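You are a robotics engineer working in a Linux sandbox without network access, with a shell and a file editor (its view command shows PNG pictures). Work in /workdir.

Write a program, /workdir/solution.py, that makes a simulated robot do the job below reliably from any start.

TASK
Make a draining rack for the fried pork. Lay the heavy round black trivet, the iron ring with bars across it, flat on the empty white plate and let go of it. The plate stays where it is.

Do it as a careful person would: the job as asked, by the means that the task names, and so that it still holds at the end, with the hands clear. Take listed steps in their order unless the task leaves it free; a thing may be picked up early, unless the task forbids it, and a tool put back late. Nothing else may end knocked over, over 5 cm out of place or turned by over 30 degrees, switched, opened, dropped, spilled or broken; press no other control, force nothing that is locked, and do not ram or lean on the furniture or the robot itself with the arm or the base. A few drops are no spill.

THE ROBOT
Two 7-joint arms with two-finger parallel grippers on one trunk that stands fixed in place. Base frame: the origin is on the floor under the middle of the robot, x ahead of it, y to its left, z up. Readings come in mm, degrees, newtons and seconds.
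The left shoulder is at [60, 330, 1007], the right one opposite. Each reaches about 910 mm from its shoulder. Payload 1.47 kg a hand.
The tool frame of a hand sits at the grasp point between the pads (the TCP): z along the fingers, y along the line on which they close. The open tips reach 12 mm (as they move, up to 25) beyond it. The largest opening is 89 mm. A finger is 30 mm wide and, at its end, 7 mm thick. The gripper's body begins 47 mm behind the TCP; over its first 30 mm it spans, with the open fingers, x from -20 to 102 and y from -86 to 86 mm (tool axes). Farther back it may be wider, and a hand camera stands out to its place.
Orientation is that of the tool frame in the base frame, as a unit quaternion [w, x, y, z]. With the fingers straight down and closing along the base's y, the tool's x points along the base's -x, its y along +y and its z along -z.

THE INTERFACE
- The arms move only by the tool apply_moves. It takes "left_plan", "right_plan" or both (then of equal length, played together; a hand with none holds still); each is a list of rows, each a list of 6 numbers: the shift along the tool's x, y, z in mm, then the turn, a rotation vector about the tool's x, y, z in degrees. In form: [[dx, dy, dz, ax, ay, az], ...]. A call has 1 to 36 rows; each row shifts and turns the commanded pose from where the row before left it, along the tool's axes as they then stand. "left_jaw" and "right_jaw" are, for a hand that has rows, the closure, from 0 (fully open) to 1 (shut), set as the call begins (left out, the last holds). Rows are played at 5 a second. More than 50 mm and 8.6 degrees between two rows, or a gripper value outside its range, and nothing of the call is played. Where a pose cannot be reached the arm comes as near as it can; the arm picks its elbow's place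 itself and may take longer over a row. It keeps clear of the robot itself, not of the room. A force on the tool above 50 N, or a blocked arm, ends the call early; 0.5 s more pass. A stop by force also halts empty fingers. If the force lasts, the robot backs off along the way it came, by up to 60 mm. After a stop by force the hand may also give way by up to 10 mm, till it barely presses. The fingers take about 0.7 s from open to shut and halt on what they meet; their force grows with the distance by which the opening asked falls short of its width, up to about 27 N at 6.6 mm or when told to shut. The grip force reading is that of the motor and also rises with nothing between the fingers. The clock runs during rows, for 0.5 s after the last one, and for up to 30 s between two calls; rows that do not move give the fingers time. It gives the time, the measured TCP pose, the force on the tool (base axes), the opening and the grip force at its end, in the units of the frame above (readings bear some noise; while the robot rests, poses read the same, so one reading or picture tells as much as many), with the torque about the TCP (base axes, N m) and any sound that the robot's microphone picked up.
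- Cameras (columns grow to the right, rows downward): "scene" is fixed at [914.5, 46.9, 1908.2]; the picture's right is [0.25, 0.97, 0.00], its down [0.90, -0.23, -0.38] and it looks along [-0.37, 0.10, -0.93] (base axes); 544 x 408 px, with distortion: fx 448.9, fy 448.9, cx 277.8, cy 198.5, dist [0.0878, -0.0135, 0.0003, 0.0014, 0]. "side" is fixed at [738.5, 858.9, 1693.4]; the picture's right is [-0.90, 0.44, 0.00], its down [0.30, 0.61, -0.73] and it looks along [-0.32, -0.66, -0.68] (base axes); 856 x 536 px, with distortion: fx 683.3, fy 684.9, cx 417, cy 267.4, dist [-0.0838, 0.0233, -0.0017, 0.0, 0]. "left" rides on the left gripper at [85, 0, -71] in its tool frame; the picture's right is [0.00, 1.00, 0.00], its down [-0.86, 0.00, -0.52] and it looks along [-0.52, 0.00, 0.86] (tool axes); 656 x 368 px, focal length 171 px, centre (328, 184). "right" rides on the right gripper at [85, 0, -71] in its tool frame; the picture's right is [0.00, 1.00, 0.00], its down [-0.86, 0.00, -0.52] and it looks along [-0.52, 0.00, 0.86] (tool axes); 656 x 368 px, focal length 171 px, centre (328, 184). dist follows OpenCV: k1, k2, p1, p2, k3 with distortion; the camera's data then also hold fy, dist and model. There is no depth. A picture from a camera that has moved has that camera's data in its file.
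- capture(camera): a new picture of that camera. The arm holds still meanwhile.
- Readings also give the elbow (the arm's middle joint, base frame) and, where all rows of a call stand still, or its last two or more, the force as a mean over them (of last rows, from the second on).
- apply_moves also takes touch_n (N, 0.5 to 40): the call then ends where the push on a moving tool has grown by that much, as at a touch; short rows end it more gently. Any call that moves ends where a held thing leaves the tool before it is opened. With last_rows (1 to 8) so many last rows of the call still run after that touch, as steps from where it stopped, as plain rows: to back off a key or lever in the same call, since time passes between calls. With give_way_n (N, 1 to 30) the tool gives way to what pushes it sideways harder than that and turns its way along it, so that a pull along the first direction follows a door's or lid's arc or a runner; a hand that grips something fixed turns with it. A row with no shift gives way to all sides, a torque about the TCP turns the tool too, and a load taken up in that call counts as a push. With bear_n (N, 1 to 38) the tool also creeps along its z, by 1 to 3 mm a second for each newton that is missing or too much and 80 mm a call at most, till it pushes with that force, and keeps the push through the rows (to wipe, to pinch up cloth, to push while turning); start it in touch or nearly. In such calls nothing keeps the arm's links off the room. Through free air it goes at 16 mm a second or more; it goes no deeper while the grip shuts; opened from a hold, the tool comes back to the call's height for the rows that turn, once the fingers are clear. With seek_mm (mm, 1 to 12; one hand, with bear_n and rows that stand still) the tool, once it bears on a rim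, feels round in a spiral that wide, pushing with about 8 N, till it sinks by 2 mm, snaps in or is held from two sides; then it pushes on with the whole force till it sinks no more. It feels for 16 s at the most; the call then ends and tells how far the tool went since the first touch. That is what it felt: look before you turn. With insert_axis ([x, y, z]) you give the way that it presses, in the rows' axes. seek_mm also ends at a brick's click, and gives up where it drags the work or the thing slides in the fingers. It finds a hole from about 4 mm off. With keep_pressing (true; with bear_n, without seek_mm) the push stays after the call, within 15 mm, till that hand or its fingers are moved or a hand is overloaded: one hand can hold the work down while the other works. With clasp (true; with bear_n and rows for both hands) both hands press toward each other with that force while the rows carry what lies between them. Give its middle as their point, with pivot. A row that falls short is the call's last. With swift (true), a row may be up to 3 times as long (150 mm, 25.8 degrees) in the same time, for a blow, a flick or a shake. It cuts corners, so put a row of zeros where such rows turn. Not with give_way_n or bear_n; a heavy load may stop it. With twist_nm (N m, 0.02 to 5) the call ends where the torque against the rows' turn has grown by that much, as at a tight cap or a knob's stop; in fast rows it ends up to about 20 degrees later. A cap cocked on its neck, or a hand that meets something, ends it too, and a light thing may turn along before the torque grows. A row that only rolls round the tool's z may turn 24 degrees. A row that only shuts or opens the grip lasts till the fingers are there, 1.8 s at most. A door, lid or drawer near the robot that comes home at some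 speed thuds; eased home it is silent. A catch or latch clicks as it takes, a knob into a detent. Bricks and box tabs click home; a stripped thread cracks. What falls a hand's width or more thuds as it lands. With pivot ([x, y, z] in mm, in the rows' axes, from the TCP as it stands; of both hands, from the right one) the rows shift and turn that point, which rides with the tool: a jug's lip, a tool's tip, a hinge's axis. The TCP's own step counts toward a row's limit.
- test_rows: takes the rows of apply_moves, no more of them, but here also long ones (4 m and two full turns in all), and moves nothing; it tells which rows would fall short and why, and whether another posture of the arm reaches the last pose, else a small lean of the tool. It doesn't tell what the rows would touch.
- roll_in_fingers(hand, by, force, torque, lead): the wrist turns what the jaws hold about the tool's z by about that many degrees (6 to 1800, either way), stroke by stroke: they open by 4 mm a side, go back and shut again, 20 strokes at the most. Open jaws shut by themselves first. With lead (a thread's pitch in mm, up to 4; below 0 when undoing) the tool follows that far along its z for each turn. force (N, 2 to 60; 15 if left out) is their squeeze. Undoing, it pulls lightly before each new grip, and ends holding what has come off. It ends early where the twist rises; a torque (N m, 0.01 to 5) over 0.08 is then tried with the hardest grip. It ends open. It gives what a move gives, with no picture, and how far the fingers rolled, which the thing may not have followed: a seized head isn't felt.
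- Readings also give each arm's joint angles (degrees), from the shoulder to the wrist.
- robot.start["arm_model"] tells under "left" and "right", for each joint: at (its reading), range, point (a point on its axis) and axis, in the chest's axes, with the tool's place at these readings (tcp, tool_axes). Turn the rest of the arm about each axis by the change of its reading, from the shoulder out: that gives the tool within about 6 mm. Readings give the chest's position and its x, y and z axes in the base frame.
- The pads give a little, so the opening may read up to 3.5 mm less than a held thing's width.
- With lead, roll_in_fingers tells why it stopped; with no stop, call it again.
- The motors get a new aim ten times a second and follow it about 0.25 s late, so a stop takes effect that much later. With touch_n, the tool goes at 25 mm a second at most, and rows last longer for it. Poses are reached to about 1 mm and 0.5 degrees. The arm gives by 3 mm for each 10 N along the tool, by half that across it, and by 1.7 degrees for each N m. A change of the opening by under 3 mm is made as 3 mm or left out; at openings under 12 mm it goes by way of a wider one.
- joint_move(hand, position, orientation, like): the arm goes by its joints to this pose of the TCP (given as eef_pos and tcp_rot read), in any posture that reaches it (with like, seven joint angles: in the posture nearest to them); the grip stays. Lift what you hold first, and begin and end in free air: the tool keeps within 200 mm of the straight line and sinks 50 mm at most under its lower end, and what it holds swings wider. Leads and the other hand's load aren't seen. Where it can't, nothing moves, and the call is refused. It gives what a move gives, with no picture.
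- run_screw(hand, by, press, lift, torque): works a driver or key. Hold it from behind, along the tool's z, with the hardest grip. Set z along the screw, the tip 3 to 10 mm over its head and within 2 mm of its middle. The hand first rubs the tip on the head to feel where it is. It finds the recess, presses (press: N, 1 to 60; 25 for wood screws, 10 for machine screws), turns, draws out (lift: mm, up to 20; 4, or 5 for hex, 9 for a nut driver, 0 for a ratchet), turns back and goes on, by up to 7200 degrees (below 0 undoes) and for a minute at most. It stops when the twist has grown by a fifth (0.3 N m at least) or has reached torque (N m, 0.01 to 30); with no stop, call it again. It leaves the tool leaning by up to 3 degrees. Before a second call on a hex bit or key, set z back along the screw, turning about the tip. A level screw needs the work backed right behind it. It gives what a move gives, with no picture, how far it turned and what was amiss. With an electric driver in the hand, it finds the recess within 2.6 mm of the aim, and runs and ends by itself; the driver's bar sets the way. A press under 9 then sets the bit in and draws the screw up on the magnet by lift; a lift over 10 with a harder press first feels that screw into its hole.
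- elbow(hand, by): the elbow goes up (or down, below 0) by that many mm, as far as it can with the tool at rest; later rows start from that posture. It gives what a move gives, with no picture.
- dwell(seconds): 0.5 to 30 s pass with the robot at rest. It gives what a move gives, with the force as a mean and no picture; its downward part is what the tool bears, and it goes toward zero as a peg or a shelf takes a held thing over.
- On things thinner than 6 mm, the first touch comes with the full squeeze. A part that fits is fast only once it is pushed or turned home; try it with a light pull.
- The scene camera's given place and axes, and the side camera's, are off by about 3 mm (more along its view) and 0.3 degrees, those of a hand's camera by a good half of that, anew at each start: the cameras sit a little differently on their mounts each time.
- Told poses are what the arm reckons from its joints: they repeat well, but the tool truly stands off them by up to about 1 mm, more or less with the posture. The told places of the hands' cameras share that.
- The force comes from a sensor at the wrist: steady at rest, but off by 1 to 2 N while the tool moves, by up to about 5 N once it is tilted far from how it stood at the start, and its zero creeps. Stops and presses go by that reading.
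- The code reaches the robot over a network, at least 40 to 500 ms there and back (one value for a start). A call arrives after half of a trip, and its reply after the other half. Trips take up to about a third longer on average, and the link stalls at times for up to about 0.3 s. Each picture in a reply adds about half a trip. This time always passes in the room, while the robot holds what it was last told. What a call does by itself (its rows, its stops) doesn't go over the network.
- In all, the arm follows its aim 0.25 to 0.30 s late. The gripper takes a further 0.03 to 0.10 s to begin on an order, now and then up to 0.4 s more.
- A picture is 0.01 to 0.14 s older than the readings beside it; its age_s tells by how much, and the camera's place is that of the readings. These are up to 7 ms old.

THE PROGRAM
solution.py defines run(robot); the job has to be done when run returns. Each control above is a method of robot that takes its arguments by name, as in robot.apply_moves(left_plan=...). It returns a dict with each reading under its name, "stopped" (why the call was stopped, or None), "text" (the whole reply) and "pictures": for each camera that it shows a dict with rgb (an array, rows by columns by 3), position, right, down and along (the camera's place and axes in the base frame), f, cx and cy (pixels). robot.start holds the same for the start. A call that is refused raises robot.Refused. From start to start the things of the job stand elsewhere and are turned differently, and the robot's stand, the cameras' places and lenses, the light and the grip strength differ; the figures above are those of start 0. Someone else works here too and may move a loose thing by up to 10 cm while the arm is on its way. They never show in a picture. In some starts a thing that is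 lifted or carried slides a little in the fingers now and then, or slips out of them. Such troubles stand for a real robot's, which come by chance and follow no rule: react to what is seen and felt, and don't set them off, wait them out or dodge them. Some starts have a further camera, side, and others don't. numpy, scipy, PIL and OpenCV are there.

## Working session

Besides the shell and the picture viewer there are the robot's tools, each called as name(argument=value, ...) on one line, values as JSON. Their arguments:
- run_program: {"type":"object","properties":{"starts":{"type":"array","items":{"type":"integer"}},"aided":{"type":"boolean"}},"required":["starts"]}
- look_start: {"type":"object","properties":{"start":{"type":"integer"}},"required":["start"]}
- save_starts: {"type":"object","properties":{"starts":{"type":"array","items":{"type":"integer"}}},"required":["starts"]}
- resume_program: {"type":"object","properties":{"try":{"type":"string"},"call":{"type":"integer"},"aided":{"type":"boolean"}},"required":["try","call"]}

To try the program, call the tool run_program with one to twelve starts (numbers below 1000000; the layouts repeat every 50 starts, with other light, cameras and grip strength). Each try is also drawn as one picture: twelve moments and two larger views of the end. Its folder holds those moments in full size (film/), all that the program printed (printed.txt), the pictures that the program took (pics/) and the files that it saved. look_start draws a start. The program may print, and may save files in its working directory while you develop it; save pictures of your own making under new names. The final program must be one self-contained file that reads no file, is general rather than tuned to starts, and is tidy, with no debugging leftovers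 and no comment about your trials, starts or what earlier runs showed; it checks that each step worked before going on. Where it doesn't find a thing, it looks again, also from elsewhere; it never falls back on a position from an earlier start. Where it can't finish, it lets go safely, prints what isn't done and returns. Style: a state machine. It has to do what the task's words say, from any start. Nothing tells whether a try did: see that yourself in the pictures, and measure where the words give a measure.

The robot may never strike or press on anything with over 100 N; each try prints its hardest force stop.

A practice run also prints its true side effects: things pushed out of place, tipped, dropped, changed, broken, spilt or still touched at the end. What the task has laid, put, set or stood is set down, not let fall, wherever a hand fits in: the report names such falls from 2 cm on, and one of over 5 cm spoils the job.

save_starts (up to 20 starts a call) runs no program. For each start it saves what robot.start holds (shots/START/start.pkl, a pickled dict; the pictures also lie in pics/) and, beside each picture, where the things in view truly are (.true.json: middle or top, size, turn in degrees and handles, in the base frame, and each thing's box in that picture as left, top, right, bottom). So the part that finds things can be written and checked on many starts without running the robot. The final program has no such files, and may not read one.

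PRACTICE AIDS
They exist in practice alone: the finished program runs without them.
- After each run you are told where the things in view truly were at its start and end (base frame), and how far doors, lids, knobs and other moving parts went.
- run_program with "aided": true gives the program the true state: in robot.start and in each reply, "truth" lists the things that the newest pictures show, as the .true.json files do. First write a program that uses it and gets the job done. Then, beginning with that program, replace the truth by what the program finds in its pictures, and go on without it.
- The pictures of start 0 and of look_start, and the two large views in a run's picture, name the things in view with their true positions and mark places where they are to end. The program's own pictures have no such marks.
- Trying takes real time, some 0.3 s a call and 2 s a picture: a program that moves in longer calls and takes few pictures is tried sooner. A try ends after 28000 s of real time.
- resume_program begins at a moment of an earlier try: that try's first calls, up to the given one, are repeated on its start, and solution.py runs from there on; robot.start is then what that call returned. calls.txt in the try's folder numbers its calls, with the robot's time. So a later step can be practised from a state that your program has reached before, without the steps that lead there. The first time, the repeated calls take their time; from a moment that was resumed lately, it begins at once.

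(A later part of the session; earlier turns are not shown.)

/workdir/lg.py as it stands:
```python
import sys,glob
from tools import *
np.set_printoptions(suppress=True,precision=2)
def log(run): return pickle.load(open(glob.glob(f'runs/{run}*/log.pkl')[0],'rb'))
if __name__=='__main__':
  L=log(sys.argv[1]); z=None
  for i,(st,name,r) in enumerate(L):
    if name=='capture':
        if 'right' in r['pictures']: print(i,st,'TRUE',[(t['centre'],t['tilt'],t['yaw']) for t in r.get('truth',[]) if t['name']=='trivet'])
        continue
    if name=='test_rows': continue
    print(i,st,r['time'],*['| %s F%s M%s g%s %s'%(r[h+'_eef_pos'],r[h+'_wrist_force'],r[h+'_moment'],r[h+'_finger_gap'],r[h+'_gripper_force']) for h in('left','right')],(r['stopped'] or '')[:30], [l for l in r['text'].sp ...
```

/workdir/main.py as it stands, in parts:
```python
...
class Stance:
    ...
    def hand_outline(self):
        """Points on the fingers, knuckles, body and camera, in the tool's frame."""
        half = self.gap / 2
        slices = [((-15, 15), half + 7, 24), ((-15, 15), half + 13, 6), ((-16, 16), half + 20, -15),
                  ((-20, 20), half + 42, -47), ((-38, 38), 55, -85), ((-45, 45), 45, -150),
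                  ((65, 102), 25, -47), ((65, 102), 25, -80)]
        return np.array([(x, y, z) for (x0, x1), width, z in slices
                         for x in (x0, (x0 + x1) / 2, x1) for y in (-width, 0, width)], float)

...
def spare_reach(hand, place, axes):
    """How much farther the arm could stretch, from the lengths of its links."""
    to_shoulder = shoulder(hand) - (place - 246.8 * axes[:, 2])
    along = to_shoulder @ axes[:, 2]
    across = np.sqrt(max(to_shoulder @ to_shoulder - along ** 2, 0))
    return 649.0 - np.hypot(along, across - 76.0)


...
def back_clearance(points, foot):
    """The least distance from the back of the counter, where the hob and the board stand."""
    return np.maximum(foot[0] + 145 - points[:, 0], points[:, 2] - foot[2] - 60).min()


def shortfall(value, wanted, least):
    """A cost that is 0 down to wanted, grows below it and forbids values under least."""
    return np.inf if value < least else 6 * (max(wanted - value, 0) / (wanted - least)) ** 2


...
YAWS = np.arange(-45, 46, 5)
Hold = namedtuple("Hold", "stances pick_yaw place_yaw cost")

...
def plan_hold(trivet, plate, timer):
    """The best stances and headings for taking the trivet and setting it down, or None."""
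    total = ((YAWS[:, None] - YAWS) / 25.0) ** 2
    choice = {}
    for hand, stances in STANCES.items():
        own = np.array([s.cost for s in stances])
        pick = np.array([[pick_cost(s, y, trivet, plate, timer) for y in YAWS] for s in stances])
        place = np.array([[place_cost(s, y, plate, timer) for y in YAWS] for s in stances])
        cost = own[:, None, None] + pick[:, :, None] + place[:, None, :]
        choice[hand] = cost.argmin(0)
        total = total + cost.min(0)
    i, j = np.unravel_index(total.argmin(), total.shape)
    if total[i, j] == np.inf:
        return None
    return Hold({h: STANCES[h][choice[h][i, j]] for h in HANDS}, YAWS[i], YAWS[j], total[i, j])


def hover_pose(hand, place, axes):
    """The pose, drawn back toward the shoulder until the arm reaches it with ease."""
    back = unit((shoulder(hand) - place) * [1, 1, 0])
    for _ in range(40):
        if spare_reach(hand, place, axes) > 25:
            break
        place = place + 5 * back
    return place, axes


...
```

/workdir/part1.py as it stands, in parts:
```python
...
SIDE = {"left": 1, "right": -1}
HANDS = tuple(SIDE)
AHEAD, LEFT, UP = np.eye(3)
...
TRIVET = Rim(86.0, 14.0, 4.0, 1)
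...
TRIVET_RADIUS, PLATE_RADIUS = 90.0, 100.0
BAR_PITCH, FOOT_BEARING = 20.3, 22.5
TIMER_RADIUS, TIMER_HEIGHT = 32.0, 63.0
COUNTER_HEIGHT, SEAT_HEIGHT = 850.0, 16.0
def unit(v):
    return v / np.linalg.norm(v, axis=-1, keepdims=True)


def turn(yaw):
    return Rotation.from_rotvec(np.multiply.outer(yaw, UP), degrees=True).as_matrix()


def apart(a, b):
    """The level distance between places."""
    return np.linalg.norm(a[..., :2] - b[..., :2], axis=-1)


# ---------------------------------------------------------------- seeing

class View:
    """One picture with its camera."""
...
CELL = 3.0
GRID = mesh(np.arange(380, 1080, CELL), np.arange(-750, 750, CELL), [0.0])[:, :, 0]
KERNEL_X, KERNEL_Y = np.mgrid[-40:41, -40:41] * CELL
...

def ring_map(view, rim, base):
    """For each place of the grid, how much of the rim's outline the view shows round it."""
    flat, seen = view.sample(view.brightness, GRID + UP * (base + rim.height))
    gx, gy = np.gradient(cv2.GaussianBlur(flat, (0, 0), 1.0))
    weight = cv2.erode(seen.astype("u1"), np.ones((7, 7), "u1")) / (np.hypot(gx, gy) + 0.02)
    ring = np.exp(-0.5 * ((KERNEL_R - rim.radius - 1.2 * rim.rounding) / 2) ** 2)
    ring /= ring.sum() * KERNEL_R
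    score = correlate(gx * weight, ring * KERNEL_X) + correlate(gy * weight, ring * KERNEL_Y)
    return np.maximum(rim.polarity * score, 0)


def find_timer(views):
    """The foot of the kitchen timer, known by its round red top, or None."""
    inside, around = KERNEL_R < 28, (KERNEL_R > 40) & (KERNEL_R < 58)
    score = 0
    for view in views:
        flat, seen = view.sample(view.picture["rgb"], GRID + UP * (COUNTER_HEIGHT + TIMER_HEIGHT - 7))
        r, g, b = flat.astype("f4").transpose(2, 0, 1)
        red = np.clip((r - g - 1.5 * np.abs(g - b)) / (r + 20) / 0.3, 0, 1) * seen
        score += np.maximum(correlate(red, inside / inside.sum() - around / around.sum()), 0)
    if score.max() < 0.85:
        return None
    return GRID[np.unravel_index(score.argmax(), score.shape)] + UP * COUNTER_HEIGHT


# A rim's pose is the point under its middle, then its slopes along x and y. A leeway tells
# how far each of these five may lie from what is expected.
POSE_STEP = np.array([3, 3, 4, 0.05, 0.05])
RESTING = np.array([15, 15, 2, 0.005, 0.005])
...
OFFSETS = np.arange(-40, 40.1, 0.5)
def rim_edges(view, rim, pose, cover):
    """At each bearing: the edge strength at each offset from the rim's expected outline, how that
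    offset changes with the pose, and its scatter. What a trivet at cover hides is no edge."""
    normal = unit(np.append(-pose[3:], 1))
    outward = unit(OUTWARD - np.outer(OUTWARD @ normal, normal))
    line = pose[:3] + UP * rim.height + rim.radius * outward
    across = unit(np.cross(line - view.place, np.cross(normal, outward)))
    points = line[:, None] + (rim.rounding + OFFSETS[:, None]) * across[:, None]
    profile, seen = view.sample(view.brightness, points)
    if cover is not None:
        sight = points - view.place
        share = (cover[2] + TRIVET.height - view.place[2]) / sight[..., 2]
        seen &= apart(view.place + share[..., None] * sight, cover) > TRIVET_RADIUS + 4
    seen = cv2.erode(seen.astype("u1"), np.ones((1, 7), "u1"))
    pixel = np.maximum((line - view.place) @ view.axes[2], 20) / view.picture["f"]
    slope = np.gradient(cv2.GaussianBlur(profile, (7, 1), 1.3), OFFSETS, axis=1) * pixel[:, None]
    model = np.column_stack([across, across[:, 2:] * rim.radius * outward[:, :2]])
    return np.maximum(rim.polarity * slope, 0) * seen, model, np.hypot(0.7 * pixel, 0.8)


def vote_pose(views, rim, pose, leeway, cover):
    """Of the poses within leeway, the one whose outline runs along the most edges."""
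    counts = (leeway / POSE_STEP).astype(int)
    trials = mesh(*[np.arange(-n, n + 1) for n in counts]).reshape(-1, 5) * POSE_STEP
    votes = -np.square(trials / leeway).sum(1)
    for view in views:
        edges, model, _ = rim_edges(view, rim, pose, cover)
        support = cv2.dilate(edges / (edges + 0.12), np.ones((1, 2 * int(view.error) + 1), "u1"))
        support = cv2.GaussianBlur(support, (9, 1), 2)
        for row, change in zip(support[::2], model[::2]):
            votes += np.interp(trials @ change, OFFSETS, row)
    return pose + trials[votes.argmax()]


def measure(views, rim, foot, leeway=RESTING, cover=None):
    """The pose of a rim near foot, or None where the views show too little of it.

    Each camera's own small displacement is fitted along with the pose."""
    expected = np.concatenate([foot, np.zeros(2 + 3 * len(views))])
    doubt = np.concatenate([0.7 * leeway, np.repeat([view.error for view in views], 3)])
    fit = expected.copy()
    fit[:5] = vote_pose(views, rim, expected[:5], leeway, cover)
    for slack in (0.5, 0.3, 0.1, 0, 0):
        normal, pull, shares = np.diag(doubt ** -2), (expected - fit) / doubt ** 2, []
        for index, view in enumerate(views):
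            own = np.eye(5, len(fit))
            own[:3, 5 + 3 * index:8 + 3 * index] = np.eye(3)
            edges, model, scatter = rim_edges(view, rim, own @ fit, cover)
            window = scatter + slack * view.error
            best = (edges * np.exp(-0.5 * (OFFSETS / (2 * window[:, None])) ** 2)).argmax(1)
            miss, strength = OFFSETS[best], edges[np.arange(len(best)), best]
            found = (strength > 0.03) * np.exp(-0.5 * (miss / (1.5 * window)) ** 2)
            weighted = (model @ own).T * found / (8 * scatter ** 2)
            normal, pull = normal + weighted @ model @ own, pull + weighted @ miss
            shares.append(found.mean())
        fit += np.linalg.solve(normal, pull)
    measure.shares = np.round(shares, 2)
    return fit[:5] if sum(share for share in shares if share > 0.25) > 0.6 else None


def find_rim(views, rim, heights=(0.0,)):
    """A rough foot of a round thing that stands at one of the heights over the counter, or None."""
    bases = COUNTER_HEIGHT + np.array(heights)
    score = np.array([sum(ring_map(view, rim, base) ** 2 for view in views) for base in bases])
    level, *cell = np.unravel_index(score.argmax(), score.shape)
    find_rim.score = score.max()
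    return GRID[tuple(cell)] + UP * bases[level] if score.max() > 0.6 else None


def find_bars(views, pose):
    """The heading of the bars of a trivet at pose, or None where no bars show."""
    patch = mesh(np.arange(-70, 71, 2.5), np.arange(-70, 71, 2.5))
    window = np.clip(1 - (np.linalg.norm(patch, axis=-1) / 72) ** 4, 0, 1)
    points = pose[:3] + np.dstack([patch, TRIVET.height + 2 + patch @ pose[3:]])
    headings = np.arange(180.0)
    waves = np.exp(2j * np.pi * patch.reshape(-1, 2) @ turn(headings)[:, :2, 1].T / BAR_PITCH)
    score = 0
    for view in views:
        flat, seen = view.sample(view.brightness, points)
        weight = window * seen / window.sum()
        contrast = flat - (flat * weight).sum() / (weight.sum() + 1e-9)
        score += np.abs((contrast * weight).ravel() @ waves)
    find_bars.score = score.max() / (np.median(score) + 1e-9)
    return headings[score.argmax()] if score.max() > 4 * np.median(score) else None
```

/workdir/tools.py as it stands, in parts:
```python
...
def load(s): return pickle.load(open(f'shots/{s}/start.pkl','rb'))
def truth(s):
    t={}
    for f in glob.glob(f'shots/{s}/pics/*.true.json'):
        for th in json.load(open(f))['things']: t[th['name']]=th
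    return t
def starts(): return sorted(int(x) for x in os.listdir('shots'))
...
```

```bash
cd /workdir && cat > t_log.py <<'E'
from lg import *
import importlib
m=importlib.import_module(sys.argv[1])
rng=np.random.default_rng(0)
def groups(run):
    L=log(run); G=[]; cur=None
    for i,(st,name,r) in enumerate(L):
        if name=='capture':
            if cur is None or cur[0]!=st: cur=[st,{}, {}]; G.append(cur)
            cur[1].update(r['pictures']); cur[2].update({t['name']:t for t in r.get('truth',[])})
        else: cur=None
    return G
if __name__=='__main__':
  for run in sys.argv[2:]:
   for d in sorted(glob.glob(f'runs/{run}*/log.pkl')):
    d=d.split('/')[1]
    for st,P,T in groups(d):
        if 'trivet' not in T or st=='survey' or len(P)<2: continue
        V=[m.View(k,v) for k,v in P.items()]
        tt=np.array(T['trivet']['centre'])-[0,0,9]
        g=tt+np.append(rng.uniform(-8,8,2),0)
        o='%s %s '%(d,st)
        A=m.measure(V,m.TRIVET,g,m.RESTING if st in('descend','clasp') else m.LOOSE)
        o+='T %s %s'%(None if A is None else '%s tilt %.1f/%s bars %s'%((A[:3]-tt).round(1),np.degrees(np.arctan(np.hypot(*A[3:]))),T['trivet']['tilt'],((m.find_bars(V,A) or 45)-T['trivet']['yaw']+90)%180-90),m.measure.shares)
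        if st in('align','verify') and 'side plate' in T:
            tp=np.array(T['side plate']['centre'])-[0,0,10]
            B=m.measure(V,m.PLATE,tp+np.append(rng.uniform(-8,8,2),0),cover=tt if A is None else A)
            o+=' P %s %s'%(None if B is None else (B[:3]-tp).round(1),m.measure.shares)
        print(o)
E
python3 t_log.py part1 010 011 012
```

```text
010_start18 descend T [ 0.7  0.2 -1.3] tilt 0.0/0 bars -1.0 [0.92 0.71]
010_start18 clasp T [-0.5  0.6 -0.8] tilt 0.1/0 bars 1.0 [0.86 0.78]
010_start18 align T [ 0.   1.  -1.6] tilt 1.5/2 bars 0.0 [0.83 0.73] P [-0.4  2.1  0.4] [0.3  0.32]
010_start18 verify T [-0.6  0.2 -2.6] tilt 1.2/1 bars 0.0 [0.92 0.81 0.95 0.84] P [0.5 1.3 1.6] [0.77 0.5  0.5  0.64]
011_start11 descend T [ 2.1  1.5 -0.9] tilt 0.1/0 bars 0.0 [0.93 0.86]
011_start11 clasp T [ 2.2  1.3 -1.6] tilt 0.2/0 bars 0.0 [0.84 0.78]
011_start11 align T [ 2.   1.1 -3.9] tilt 1.9/1 bars 0.0 [0.8  0.69] P [ 1.9  1.8 -0.3] [0.36 0.32]
011_start11 verify T [ 0.8  1.6 -4.1] tilt 3.7/1 bars 0.0 [0.79 0.87 0.86 0.64] P [1.8 3.2 1.3] [0.34 0.49 0.57 0.66]
011_start16 descend T [-0.7 -0.2  0. ] tilt 0.0/0 bars 0.0 [0.93 0.77]
011_start16 clasp T [-0.3  0.4 -0.6] tilt 0.2/0 bars 0.0 [0.84 0.78]
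011_start16 align T [ 0.2  0.1 -0.8] tilt 9.3/10 bars 0.0 [0.78 0.74] P [-0.3  0.1  0.4] [0.29 0.32]
011_start16 verify T [-1.5  0.6 -2. ] tilt 0.9/0 bars 0.0 [0.87 0.81 0.95 0.78] P [-0.9  0.2  1.4] [0.53 0.45 0.52 0.63]
011_start25 descend T [ 3.1 -1.2 -1. ] tilt 0.0/0 bars 0.0 [0.79 0.81]
011_start25 descend T [ 5.1 -1.  -1. ] tilt 0.0/0 bars 0.0 [0.77 0.8 ]
011_start25 clasp T [ 0.7 -0.  -0.9] tilt 0.2/0 bars 0.0 [0.73 0.84]
011_start25 align T [ 0.8 -0.1 -2.7] tilt 0.6/1 bars -1.0 [0.78 0.78] P [1.4 0.4 0.2] [0.33 0.3 ]
011_start25 verify T [ 0.2 -0.6 -1.7] tilt 1.5/0 bars 0.0 [0.95 0.85 0.96 0.66] P [1.3 0.2 1.2] [0.81 0.32 0.56 0.48]
011_start27 descend T [0.1 1.3 0.2] tilt 0.0/0 bars 0.0 [0.85 0.84]
011_start27 clasp T [ 0.1  0.8 -0.2] tilt 0.1/0 bars 0.0 [0.89 0.74]
011_start27 verify T [-0.5  1.5  0.3] tilt 0.5/0 bars 0.0 [0.91 0.81 0.86 0.75] P [-0.5  2.2  0.7] [0.98 0.21 0.94 0.63]
011_start30 descend T [ 0.  -2.3 -0.9] tilt 0.1/0 bars 2.0 [0.75 0.86]
011_start30 clasp T [-0.2 -1.1 -0.9] tilt 0.2/0 bars 1.0 [0.75 0.75]
011_start30 verify T [-0.  -1.8 -4.7] tilt 3.4/0 bars 2.0 [0.87 0.86 0.86 0.83] P [-0.6 -2.1  0.8] [0.9  0.   0.69 0.82]
011_start39 descend T [-0.9  0.2 -0.6] tilt 0.1/0 bars 0.0 [0.91 0.71]
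011_start39 clasp T [-0.5 -0.6 -0.5] tilt 0.2/0 bars -1.0 [0.88 0.69]
011_start39 align T [-1.   0.5 -2. ] tilt 2.7/3 bars 0.0 [0.9  0.73] P [-1.2  0.9  0.3] [0.39 0.3 ]
011_start39 verify T [-0.4 -0.5 -3.7] tilt 2.3/2 bars 0.0 [0.9  0.68 0.87 0.82] P [-0.2  0.6  0.9] [0.44 0.38 0.46 0.27]
012_start16 descend T [ 0.7 -0.7 -1.2] tilt 0.0/0 bars 0.0 [0.88 0.74]
012_start16 descend T [ 0.4 -0.1 -0.6] tilt 0.1/0 bars -1.0 [0.96 0.69]
012_start16 verify T [-0.6  0.5 -1.7] tilt 7.2/7 bars 0.0 [0.9  0.77 0.91 0.91] P [-0.8  1.3  0.9] [0.64 0.62 0.63 0.57]
012_start27 descend T [0.1 1.4 0.3] tilt 0.0/0 bars 0.0 [0.84 0.86]
012_start27 verify T [-0.3  1.2 -0.6] tilt 0.8/0 bars 0.0 [0.93 0.74 0.86 0.79] P [-0.6  2.4  0.9] [0.98 0.27 0.98 0.69]
```

```bash
cd /workdir && python3 - <<'E'
import re
s=open('part1.py').read()
s=s.replace('''    return np.maximum(rim.polarity * slope, 0) * seen, model, np.hypot(0.7 * pixel, 0.8)''','''    edges = np.maximum(rim.polarity * slope, 0) * seen
    return edges, model, np.hypot(0.7 * pixel, 0.8), seen[:, len(OFFSETS) // 2]''')
s=s.replace("edges, model, _ = rim_edges","edges, model, *_ = rim_edges").replace("edges, model, scatter = rim_edges","edges, model, scatter, seen = rim_edges")
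s=s.replace("shares.append(found.mean())","shares.append((found.mean(),seen.mean()))")
s=s.replace("sum(share for share in shares if share > 0.25) > 0.6","True")
open('p1t.py','w').write(s)
E
cat > t_null.py <<'E'
import sys; sys.argv=[sys.argv[0],'p1t']+sys.argv[1:]
from t_log import *
R={}
for run in sys.argv[2:]:
   for d in sorted(glob.glob(f'runs/{run}*/log.pkl')):
    d=d.split('/')[1]
    for st,P,T in groups(d):
        if 'trivet' not in T or len(P)<2: continue
        V=[m.View(k,v) for k,v in P.items()]
        tt=np.array(T['trivet']['centre'])-[0,0,9]
        for k in range(7):
            a=rng.uniform(0,6.3); off=np.array([np.cos(a),np.sin(a),0])*(rng.uniform(30,100) if k else 5)
            for nm,rim,c,lw,cov in (('T',m.TRIVET,tt,m.RESTING if st in('descend','clasp','survey') else m.LOOSE,None),('P',m.PLATE,np.array(T['side plate']['centre'])-[0,0,10] if 'side plate' in T else None,m.RESTING,tt)):
                if c is None or (nm=='P' and st not in('align','verify')): continue
                A=m.measure(V,rim,c+off,lw,cov); f,s=m.measure.shares.sum(0)
                if k and m.apart(A,c)<5: continue
                R.setdefault((nm,st,k>0),[]).append((f/s,f))
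for k in sorted(R): print(k,len(R[k]),'ratio',np.percentile(np.array(R[k])[:,0],[0,10,50,90,100]),'found',np.percentile(np.array(R[k])[:,1],[0,50,100]))
E
python3 t_null.py 010 011 012
```

```text
('P', 'align', False) 5 ratio [0.79 0.79 0.82 0.85 0.86] found [0.6  0.64 0.7 ]
('P', 'align', True) 30 ratio [0.03 0.09 0.24 0.44 0.54] found [0.02 0.16 0.43]
('P', 'verify', False) 9 ratio [0.64 0.77 0.88 0.91 0.93] found [1.5  2.33 2.92]
('P', 'verify', True) 51 ratio [0.05 0.07 0.21 0.29 0.43] found [0.13 0.57 1.22]
('T', 'align', False) 5 ratio [0.74 0.74 0.78 0.81 0.82] found [1.47 1.56 1.65]
('T', 'align', True) 30 ratio [0.29 0.34 0.48 0.55 0.57] found [0.39 0.96 1.14]
('T', 'clasp', False) 7 ratio [0.74 0.77 0.81 0.81 0.82] found [1.49 1.62 1.64]
('T', 'clasp', True) 42 ratio [0.21 0.29 0.37 0.46 0.52] found [0.31 0.7  1.03]
('T', 'descend', False) 11 ratio [0.78 0.79 0.83 0.9  0.94] found [1.56 1.67 1.88]
('T', 'descend', True) 66 ratio [0.2  0.25 0.36 0.46 0.68] found [0.39 0.72 1.36]
('T', 'survey', False) 11 ratio [0.81 0.87 0.93 0.94 0.97] found [3.22 3.66 3.89]
('T', 'survey', True) 65 ratio [0.27 0.3  0.37 0.51 0.78] found [0.99 1.44 3.12]
('T', 'verify', False) 9 ratio [0.79 0.82 0.85 0.88 0.88] found [3.16 3.42 3.51]
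('T', 'verify', True) 54 ratio [0.23 0.29 0.42 0.56 0.75] found [0.85 1.67 3.01]
```

```bash
cd /workdir && python3 - <<'E'
s=open('part1.py').read()
s=s.replace('''    return np.maximum(rim.polarity * slope, 0) * seen, model, np.hypot(0.7 * pixel, 0.8)''','''    edges = np.maximum(rim.polarity * slope, 0) * seen
    return edges, model, np.hypot(0.7 * pixel, 0.8), seen[:, len(OFFSETS) // 2]''')
s=s.replace('''    """At each bearing: the edge strength at each offset from the rim's expected outline, how that
    offset changes with the pose, and its scatter. What a trivet at cover hides is no edge."""''','''    """At each bearing: the edge strength at each offset from the rim's expected outline, how that
    offset changes with the pose, its scatter, and whether it is in sight past a trivet at cover."""''')
s=s.replace("edges, model, _ = rim_edges","edges, model, *_ = rim_edges").replace("edges, model, scatter = rim_edges","edges, model, scatter, seen = rim_edges")
s=s.replace("normal, pull, shares = np.diag(doubt ** -2), (expected - fit) / doubt ** 2, []","normal, pull, shown = np.diag(doubt ** -2), (expected - fit) / doubt ** 2, 0")
s=s.replace("            shares.append(found.mean())\n","            shown += found.mean() * (found.mean() > 0.6 * seen.mean())\n")
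s=s.replace("    measure.shares = np.round(shares, 2)\n","").replace("sum(share for share in shares if share > 0.25) > 0.6","shown > 0.45")
s=s.replace("def measure(views, rim, foot, leeway=RESTING, cover=None):\n    \"\"\"The pose of a rim near foot,","def measure(views, rim, guess, leeway=RESTING, cover=None):\n    \"\"\"The pose of a rim near guess,")
s=s.replace("expected = np.concatenate([foot, np.zeros(2 + 3 * len(views))])","expected = np.concatenate([guess, np.zeros(3 * len(views))])")
a=s.index('def find_rim'); b=s.index('def find_bars')
s=s[:a]+'''def find_rim(views, rim, heights, leeway=RESTING, cover=None):
    """The pose of a round thing that stands anywhere at one of the heights, or None."""
    score = np.array([sum(ring_map(view, rim, height) ** 2 for view in views) for height in heights])
    if score.max() < 0.5:
        return None
    index, *cell = np.unravel_index(score.argmax(), score.shape)
    return measure(views, rim, level(GRID[tuple(cell)], heights[index]), leeway, cover)


'''+s[b:]
s=s.replace("    find_bars.score = score.max() / (np.median(score) + 1e-9)\n","").replace("> 4 * np.median","> 5 * np.median")
s=s.replace('''def ring_map(view, rim, base):''','''def ring_map(view, rim, height):''').replace("GRID + UP * (base + rim.height))","GRID + UP * (height + rim.height))")
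s=s.replace("np.arange(-750, 750, CELL), [0.0])","np.arange(-750, 750, CELL), [COUNTER_HEIGHT])")
s=s.replace("GRID + UP * (COUNTER_HEIGHT + TIMER_HEIGHT - 7)","GRID + UP * (TIMER_HEIGHT - 7)").replace("score.shape)] + UP * COUNTER_HEIGHT","score.shape)]")
s=s.replace('''# A rim's pose is the point under its middle, then its slopes along x and y. A leeway tells
# how far each of these five may lie from what is expected.
''','''# A leeway tells how far each of a pose's five numbers may lie from what is expected.
''')
s=s.replace('''# ---------------------------------------------------------------- seeing''','''def level(place, height=0.0):
    """The pose of a round thing that lies level at a height over the counter.

    A pose is the point under the thing's middle, then its slopes along x and y."""
    return np.array([place[0], place[1], COUNTER_HEIGHT + height, 0, 0])


def tilt(pose):
    return np.degrees(np.arctan(np.hypot(*pose[3:])))


# ---------------------------------------------------------------- seeing''')
open('part1.py','w').write(s)
E
cat > part2.py <<'E'


# ---------------------------------------------------------------- planning

STAND_OFF = 12.0
HOVER_HEIGHT = 120.0
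LOW_CARRY, HIGH_CARRY = 46.0, 90.0


class Stance:
    """How one hand meets a trivet that stands at the origin.

    The hand leans away from the ring by lean, and its fingers point ahead by rake. The upper
    finger stays clear of the ring, so that the jaws don't pinch it."""

    TIP_THICKNESS, HALF_WIDTH = 7.0, 15.0
    FLOOR_GAP, TOP_GAP = 2.0, 12.0
    FRICTION, LOAD = 0.45, 2.6

    def __init__(self, hand, lean, rake):
        self.hand, self.lean, self.rake = hand, lean, rake
        sin, cos = np.sin(np.radians(lean)), np.cos(np.radians(lean))
        rake_sin, rake_cos = np.sin(np.radians(rake)), np.cos(np.radians(rake))
        self.inward = -SIDE[hand] * LEFT
        pad_normal, down_pad = self.inward * cos + UP * sin, self.inward * sin - UP * cos
        x, z = AHEAD * rake_cos - down_pad * rake_sin, down_pad * rake_cos + AHEAD * rake_sin
        self.axes = np.stack([x, np.cross(z, x), z], 1)

        tip_height = self.FLOOR_GAP + self.TIP_THICKNESS * sin
        self.gap = (TRIVET.height + TRIVET.rounding + self.TOP_GAP - tip_height) / sin
        tip = 25 - 13 * (self.gap / 89) ** 2
        contact = UP * TRIVET.height - self.inward * TRIVET.radius - pad_normal * TRIVET.rounding
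        undercut = (contact[2] - tip_height) / cos
        behind = min(self.HALF_WIDTH, 0.4 * undercut / (rake_sin + 1e-6)) * rake_cos
        corner = contact + undercut * down_pad - behind * AHEAD
        self.tcp = corner + self.HALF_WIDTH * x - tip * z + pad_normal * self.gap / 2
        self.outline = self.hand_outline(tip)

        # Above this squeeze the ring would climb the finger.
        climbing = self.LOAD / np.tan(np.radians(lean) - np.arctan(self.FRICTION))
        self.squeeze = min(8.0, 0.9 * climbing)
        self.cost = (rake / 10) ** 2 + ((lean - 36) / 12) ** 2 + max(6 - self.squeeze, 0) ** 3

    def hand_outline(self, tip):
        """Points on the fingers, knuckles, body and camera, in the tool's frame."""
        half = self.gap / 2
        slices = [((-15, 15), half + 7, tip), ((-15, 15), half + 7, tip - 9),
                  ((-15, 15), half + 13, tip - 18), ((-16, 16), half + 20, -15),
                  ((-20, 20), half + 42, -47), ((-38, 38), 55, -85), ((-45, 45), 45, -150),
                  ((65, 102), 25, -47), ((65, 102), 25, -80)]
        return np.array([(x, y, z) for (x0, x1), width, z in slices
                         for x in (x0, (x0 + x1) / 2, x1) for y in (-width, 0, width)], float)

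    def pose(self, trivet, yaw, out=0.0):
        """The tool's place and axes, drawn out from the ring by out, for one yaw or many."""
        inward = turn(yaw) @ self.inward
        rise = -TRIVET.radius * inward[..., :2] @ trivet[3:]
        place = trivet[:3] + turn(yaw) @ self.tcp - out * inward + np.multiply.outer(rise, UP)
        return place, turn(yaw) @ self.axes

    def points(self, trivet, yaw, outs=(0.0,)):
        poses = [self.pose(trivet, yaw, out) for out in outs]
        return np.concatenate([place[..., None, :] + self.outline @ axes.swapaxes(-1, -2)
                               for place, axes in poses], -2)


def shoulder(hand):
    return np.array([60.0, 330.0 * SIDE[hand], 1007.0])


def spare_reach(hand, place, axes):
    """How much farther the arm could stretch, from the lengths of its links."""
    to_shoulder = shoulder(hand) - (place - 246.8 * axes[..., 2])
    along = (to_shoulder * axes[..., 2]).sum(-1)
    across = np.linalg.norm(np.cross(to_shoulder, axes[..., 2]), axis=-1)
    return 649.0 - np.hypot(along, across - 76.0)


def timer_clearance(points, timer):
    if timer is None:
        return np.inf
    return np.maximum(apart(points, timer) - TIMER_RADIUS,
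                      points[..., 2] - COUNTER_HEIGHT - TIMER_HEIGHT).min(-1)


def plate_clearance(points, plate):
    radius = apart(points, plate)
    surface = COUNTER_HEIGHT + np.interp(radius, [60, PLATE_RADIUS], [6, SEAT_HEIGHT])
    return np.maximum(radius - PLATE_RADIUS, points[..., 2] - surface).min(-1)


def back_clearance(points, trivet):
    """The least distance from the back of the counter, where the hob and the board stand."""
    return np.maximum(trivet[0] + 145 - points[..., 0], points[..., 2] - trivet[2] - 60).min(-1)


def shortfall(value, wanted, least):
    """A cost that is 0 down to wanted, grows below it and forbids values under least."""
    return np.where(value < least, np.inf, 6 * (np.maximum(wanted - value, 0) / (wanted - least)) ** 2)


STANCES = {hand: [Stance(hand, lean, rake) for lean in range(25, 56, 5) for rake in range(0, 41, 5)]
           for hand in HANDS}
YAWS = np.arange(-48, 49, 4)
Hold = namedtuple("Hold", "stances pick_yaw place_yaw cost")


def stance_costs(hand, trivet, timer, plate=None):
    """For each stance and yaw, how hard it is for the hand to get at a trivet at this pose."""
    costs = []
    for stance in STANCES[hand]:
        points = stance.points(trivet, YAWS, (0, STAND_OFF + 4))
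        reach = spare_reach(hand, *stance.pose(level(trivet, LOW_CARRY), YAWS, -stance.squeeze))
        cost = (shortfall(reach, 22, 4) + shortfall(timer_clearance(points, timer), 18, 6)
                + shortfall(back_clearance(points, trivet), 10, 0))
        if plate is not None:
            cost = cost + shortfall(plate_clearance(points, plate), 8, 1)
        costs.append(cost + stance.cost / 2)
    return np.array(costs)


def place_costs(plate, timer):
    return {hand: stance_costs(hand, level(plate, SEAT_HEIGHT), timer) for hand in HANDS}


def foot_costs(bars):
    """For each yaw, the cost of the fingers coming near the trivet's feet."""
    return shortfall(np.abs((YAWS - bars - FOOT_BEARING + 45) % 90 - 45), 27, 17)


def plan_hold(trivet, plate, timer, yaw_costs, placing):
    """The best stances and headings for taking the trivet and setting it down, or None."""
    total = yaw_costs[:, None] + ((YAWS[:, None] - YAWS) / 30.0) ** 2
    choice = {}
    for hand in HANDS:
        cost = stance_costs(hand, trivet, timer, plate)[:, :, None] + placing[hand][:, None, :]
        choice[hand] = cost.argmin(0)
        total = total + cost.min(0)
    i, j = np.unravel_index(total.argmin(), total.shape)
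    if total[i, j] == np.inf:
        return None
    return Hold({h: STANCES[h][choice[h][i, j]] for h in HANDS}, YAWS[i], YAWS[j], total[i, j])


def has_room(trivet, goal, plate, timer):
    """Whether the trivet can slide to goal and stay on the counter, touching nothing."""
    way = np.linspace(trivet, goal, 12)
    berths = [(plate, PLATE_RADIUS + 15), (timer, TIMER_RADIUS + 15)]
    front, back = sorted([trivet[0], plate[0]])
    return front - 20 < goal[0] < back + 20 and all(
        apart(way, thing).min() >= min(TRIVET_RADIUS + berth, apart(way[0], thing))
        for thing, berth in berths if thing is not None)


def plan_slide(trivet, plate, timer, yaw_costs, placing):
    """A one-handed push to where both hands can take the trivet: (hold, distance), or None."""
    options = []
    for hand in HANDS:
        at_start = stance_costs(hand, trivet, timer, plate)
        for index in range(0, len(YAWS), 3):
            for distance in (35, 70, 110):
                goal = level(trivet[:3] + distance * turn(YAWS[index]) @ STANCES[hand][0].inward)
                if at_start[:, index].min() == np.inf or not has_room(trivet, goal, plate, timer):
                    continue
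                push = (at_start + stance_costs(hand, goal, timer, plate))[:, index]
                then = plan_hold(goal, plate, timer, yaw_costs, placing)
                if then is not None and push.min() < np.inf:
                    cost = then.cost + push.min() / 4 + distance / 25
                    stances = {hand: STANCES[hand][push.argmin()]}
                    options.append((Hold(stances, YAWS[index], None, cost), distance))
    return min(options, key=lambda option: option[0].cost, default=None)


def hover_pose(hand, place, axes):
    """The pose, drawn back toward the shoulder until the arm reaches it with ease."""
    back = unit((shoulder(hand) - place) * [1, 1, 0])
    for _ in range(40):
        if spare_reach(hand, place, axes) > 25:
            break
        place = place + 5 * back
    return place, axes


def plan_route(stances, start, start_yaw, goal, goal_yaw, timer):
    """The poses and headings of the carried trivet: low and round the timer, else over it."""
    count = int(max(apart(start, goal) / 12, abs(goal_yaw - start_yaw) / 1.5)) + 2
    straight = np.linspace(level(start, LOW_CARRY), level(goal, LOW_CARRY), count)[1:]
    yaws = np.linspace(start_yaw, goal_yaw, count)[1:]
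    if timer is None:
        return list(zip(straight, yaws))
    berth = min(TRIVET_RADIUS + TIMER_RADIUS + 25, apart(start, timer), apart(goal, timer))
    near = apart(straight, timer) < berth - 0.1
    low = straight.copy()
    low[near, 0] = timer[0] - np.sqrt(berth ** 2 - (straight[near, 1] - timer[1]) ** 2)
    hands = np.vstack([s.points(pose, yaw) for s in stances.values() for pose, yaw in zip(low, yaws)])
    if np.abs(low - straight).max() < 90 and timer_clearance(hands, timer) > 6:
        return list(zip(low, yaws))
    high = [(level(pose, HIGH_CARRY), yaw) for pose, yaw in zip([start, *straight], [start_yaw, *yaws])]
    return high + [(straight[-1], goal_yaw)]
E
cat part1.py part2.py > p12.py
cat > t_plan.py <<'E'
from tools import *
import importlib,sys,time
m=importlib.import_module(sys.argv[1])
for s in starts():
    t=truth(s); A=m.level(t['trivet']['centre']);B=m.level(t['side plate']['centre']);T=m.level(t['kitchen timer']['centre'])
    t0=time.time();pl=m.place_costs(B,T)
    h=m.plan_hold(A,B,T,m.foot_costs(t['trivet']['yaw']),pl); h0=m.plan_hold(A,B,T,0*m.YAWS,pl)
    o=''
    if h is not None:
        r=m.plan_route(h.stances,A,h.pick_yaw,B,h.place_yaw,T); o='HIGH' if max(p[2] for p,y in r)>900 else ''
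    if h is None or h.cost>15:
        sl=m.plan_slide(A,B,T,m.foot_costs(t['trivet']['yaw']),pl)
        o+=' slide %s'%(sl and ([(x.hand,x.lean,x.rake) for x in sl[0].stances.values()],int(sl[0].pick_yaw),round(float(sl[0].cost),1),sl[1]),)
    print(s,A[:2],B[:2],T[:2],'%.1fs'%(time.time()-t0),None if h is None else ([(x.lean,x.rake) for x in h.stances.values()],int(h.pick_yaw),int(h.place_yaw),round(float(h.cost),1)),h0 and round(h0.cost,1),o)
E
python3 t_plan.py p12
```

```text
Traceback (most recent call last):
  File "/workdir/t_plan.py", line 5, in <module>
    t=truth(s); A=m.level(t['trivet']['centre']);B=m.level(t['side plate']['centre']);T=m.level(t['kitchen timer']['centre'])
                                                                                                ~^^^^^^^^^^^^^^^^^
KeyError: 'kitchen timer'
```

```bash
cd /workdir && python3 - <<'E'
from tools import *
import p12 as m
lay={}
for s in starts():
    t=truth(s); st=load(s); V=[m.View(k,v) for k,v in st['pictures'].items()]
    lay[s]=(m.level(t['trivet']['centre']),m.level(t['side plate']['centre']),m.find_timer(V),t['trivet']['yaw'])
pickle.dump(lay,open('lay.pkl','wb')); print(list(truth(0)))
E
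sed -i "s/^    t=truth(s); A=.*/    t=truth(s); A,B,T,_=pickle.load(open('lay.pkl','rb'))[s]/" t_plan.py; python3 t_plan.py p12
```

```text
['trivet', 'side plate']
0 [598. 281.] [ 638. -129.] [746. 252.] 0.2s ([(35, 0), (35, 0)], -12, -12, 0.0) 0.0 
1 [650. 194.] [ 673. -116.] [794. 249.] 0.2s ([(35, 5), (35, 0)], -16, -16, 1.0) 0.0 
2 [721.  46.] [ 705. -292.] [797. 198.] 0.2s ([(40, 0), (35, 25)], 32, 32, 6.8) 3.3 
3 [620.  42.] [ 718. -241.] [752. 246.] 0.2s ([(40, 5), (35, 5)], 8, 8, 0.7) 0.7 
4 [657. 367.] [ 684. -283.] [794. 297.] 0.2s ([(30, 20), (40, 0)], -36, 0, 6.5) 1.8 
5 [709.   8.] [ 688. -316.] [794. 243.] 0.2s ([(40, 10), (35, 5)], -20, 12, 2.5) 1.0 
6 [712. 263.] [736. -11.] [848. 204.] 0.2s ([(35, 5), (45, 5)], -8, -4, 1.2) 0.8 
7 [668.  48.] [ 717. -277.] [800. 249.] 0.2s ([(45, 5), (30, 5)], -8, 12, 1.9) 1.4 
8 [649. 188.] [ 750. -181.] [800. 249.] 0.2s ([(40, 10), (35, 5)], -4, 4, 1.5) 1.4 
9 [657. -40.] [ 726. -285.] [800. 201.] 0.2s ([(45, 5), (30, 10)], 16, 16, 2.3) 2.3 
10 [755. 109.] [ 717. -266.] [800. 249.] 0.5s ([(35, 5), (25, 40)], 40, 40, 21.0) 6.0  slide ([('left', 25, 10)], 12, 14.0, 70)
11 [596. 272.] [604.  42.] [749. 201.] 0.2s ([(35, 5), (35, 0)], -16, -16, 0.3) 0.0 
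12 [652. 359.] [753. -94.] [797. 300.] 0.2s ([(35, 5), (45, 5)], -12, 4, 1.4) 1.4 
13 [653. 233.] [ 684. -125.] [797. 294.] 0.2s ([(30, 10), (35, 0)], -28, -16, 2.0) 0.0 
14 [604. 192.] [ 690. -228.] [749. 297.] 0.2s ([(35, 0), (35, 0)], 12, 12, 0.0) 0.0 
15 [641. 289.] [ 743. -221.] [800. 201.] 0.2s ([(40, 5), (35, 10)], -4, 12, 1.9) 1.7 
16 [603. 135.] [ 667. -232.] [746. 252.] 0.2s ([(35, 0), (35, 0)], 8, 8, 0.0) 0.0 
17 [711. 113.] [ 758. -129.] [851. 198.] 0.2s ([(40, 5), (40, 5)], 8, 4, 1.0) 0.8 
18 [646. 145.] [ 695. -172.] [797. 252.] 0.2s ([(35, 0), (35, 0)], 4, 4, 0.0) 0.0 
19 [657.  71.] [ 689. -245.] [803. 252.] 0.2s ([(35, 0), (35, 0)], 12, 12, 0.0) 0.0 
20 [660. 198.] [ 724. -109.] [797. 300.] 0.2s ([(35, 0), (35, 5)], 8, 8, 0.3) 0.3 
21 [660. -41.] [ 656. -290.] [797. 198.] 0.2s ([(35, 0), (35, 5)], 16, 16, 0.3) 0.0 
22 [639. 292.] [ 705. -184.] [797. 303.] 0.2s ([(40, 0), (35, 0)], -8, 4, 0.3) 0.3 
23 [722. -38.] [ 667. -333.] [749. 240.] 0.2s ([(45, 5), (35, 0)], -4, 8, 1.0) 0.6 
24 [661. 240.] [ 758. -271.] [800. 198.] 0.2s ([(45, 10), (25, 15)], 8, 16, 5.4) 5.4 
25 [596. 136.] [ 676. -150.] [749. 198.] 0.2s ([(35, 5), (35, 0)], -12, -12, 0.3) 0.0 
26 [704. 289.] [727. -94.] [851. 252.] 0.2s ([(35, 5), (45, 5)], -8, -4, 1.2) 1.2 
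27 [704. 172.] [ 771. -320.] [848. 252.] 2.6s ([(50, 15), (25, 30)], 28, 28, 17.6) 17.6  slide ([('left', 35, 0)], 12, 19.1, 35)
28 [610. 222.] [ 686. -148.] [752. 297.] 0.2s ([(35, 0), (35, 0)], 0, 0, 0.0) 0.0 
29 [657. 236.] [695. -59.] [800. 297.] 0.2s ([(35, 0), (35, 0)], 0, 0, 0.1) 0.0 
30 [696. 388.] [720.  30.] [845. 297.] 0.2s ([(25, 15), (50, 10)], -24, -24, 8.3) 8.3 
31 [646. 253.] [ 740. -158.] [797. 198.] 0.2s ([(40, 5), (35, 5)], -16, 4, 1.2) 0.5 
32 [644.  86.] [ 678. -209.] [800. 204.] 0.2s ([(35, 0), (35, 0)], 4, 4, 0.0) 0.0 
33 [611. 273.] [701. -99.] [749. 297.] 0.2s ([(35, 10), (35, 0)], -28, -16, 1.3) 0.0 
34 [639. 160.] [ 742. -204.] [800. 249.] 0.2s ([(40, 10), (35, 5)], -8, 4, 1.5) 1.3 
35 [706. 285.] [749. -18.] [845. 198.] 0.2s ([(35, 5), (45, 5)], -8, 0, 1.2) 1.2 
36 [698.  56.] [ 696. -254.] [800. 195.] 0.2s ([(30, 15), (35, 0)], -12, 4, 2.9) 0.9 
37 [711. 172.] [ 732. -233.] [845. 249.] 0.2s ([(40, 5), (40, 10)], 8, 12, 1.5) 1.1 
38 [703. 179.] [ 745. -302.] [845. 204.] 0.2s ([(45, 10), (25, 15)], 4, 20, 6.4) 6.4 
39 [714. 275.] [ 766. -304.] [851. 252.] 0.2s ([(50, 10), (35, 30)], 8, 24, 14.6) 13.2 
```

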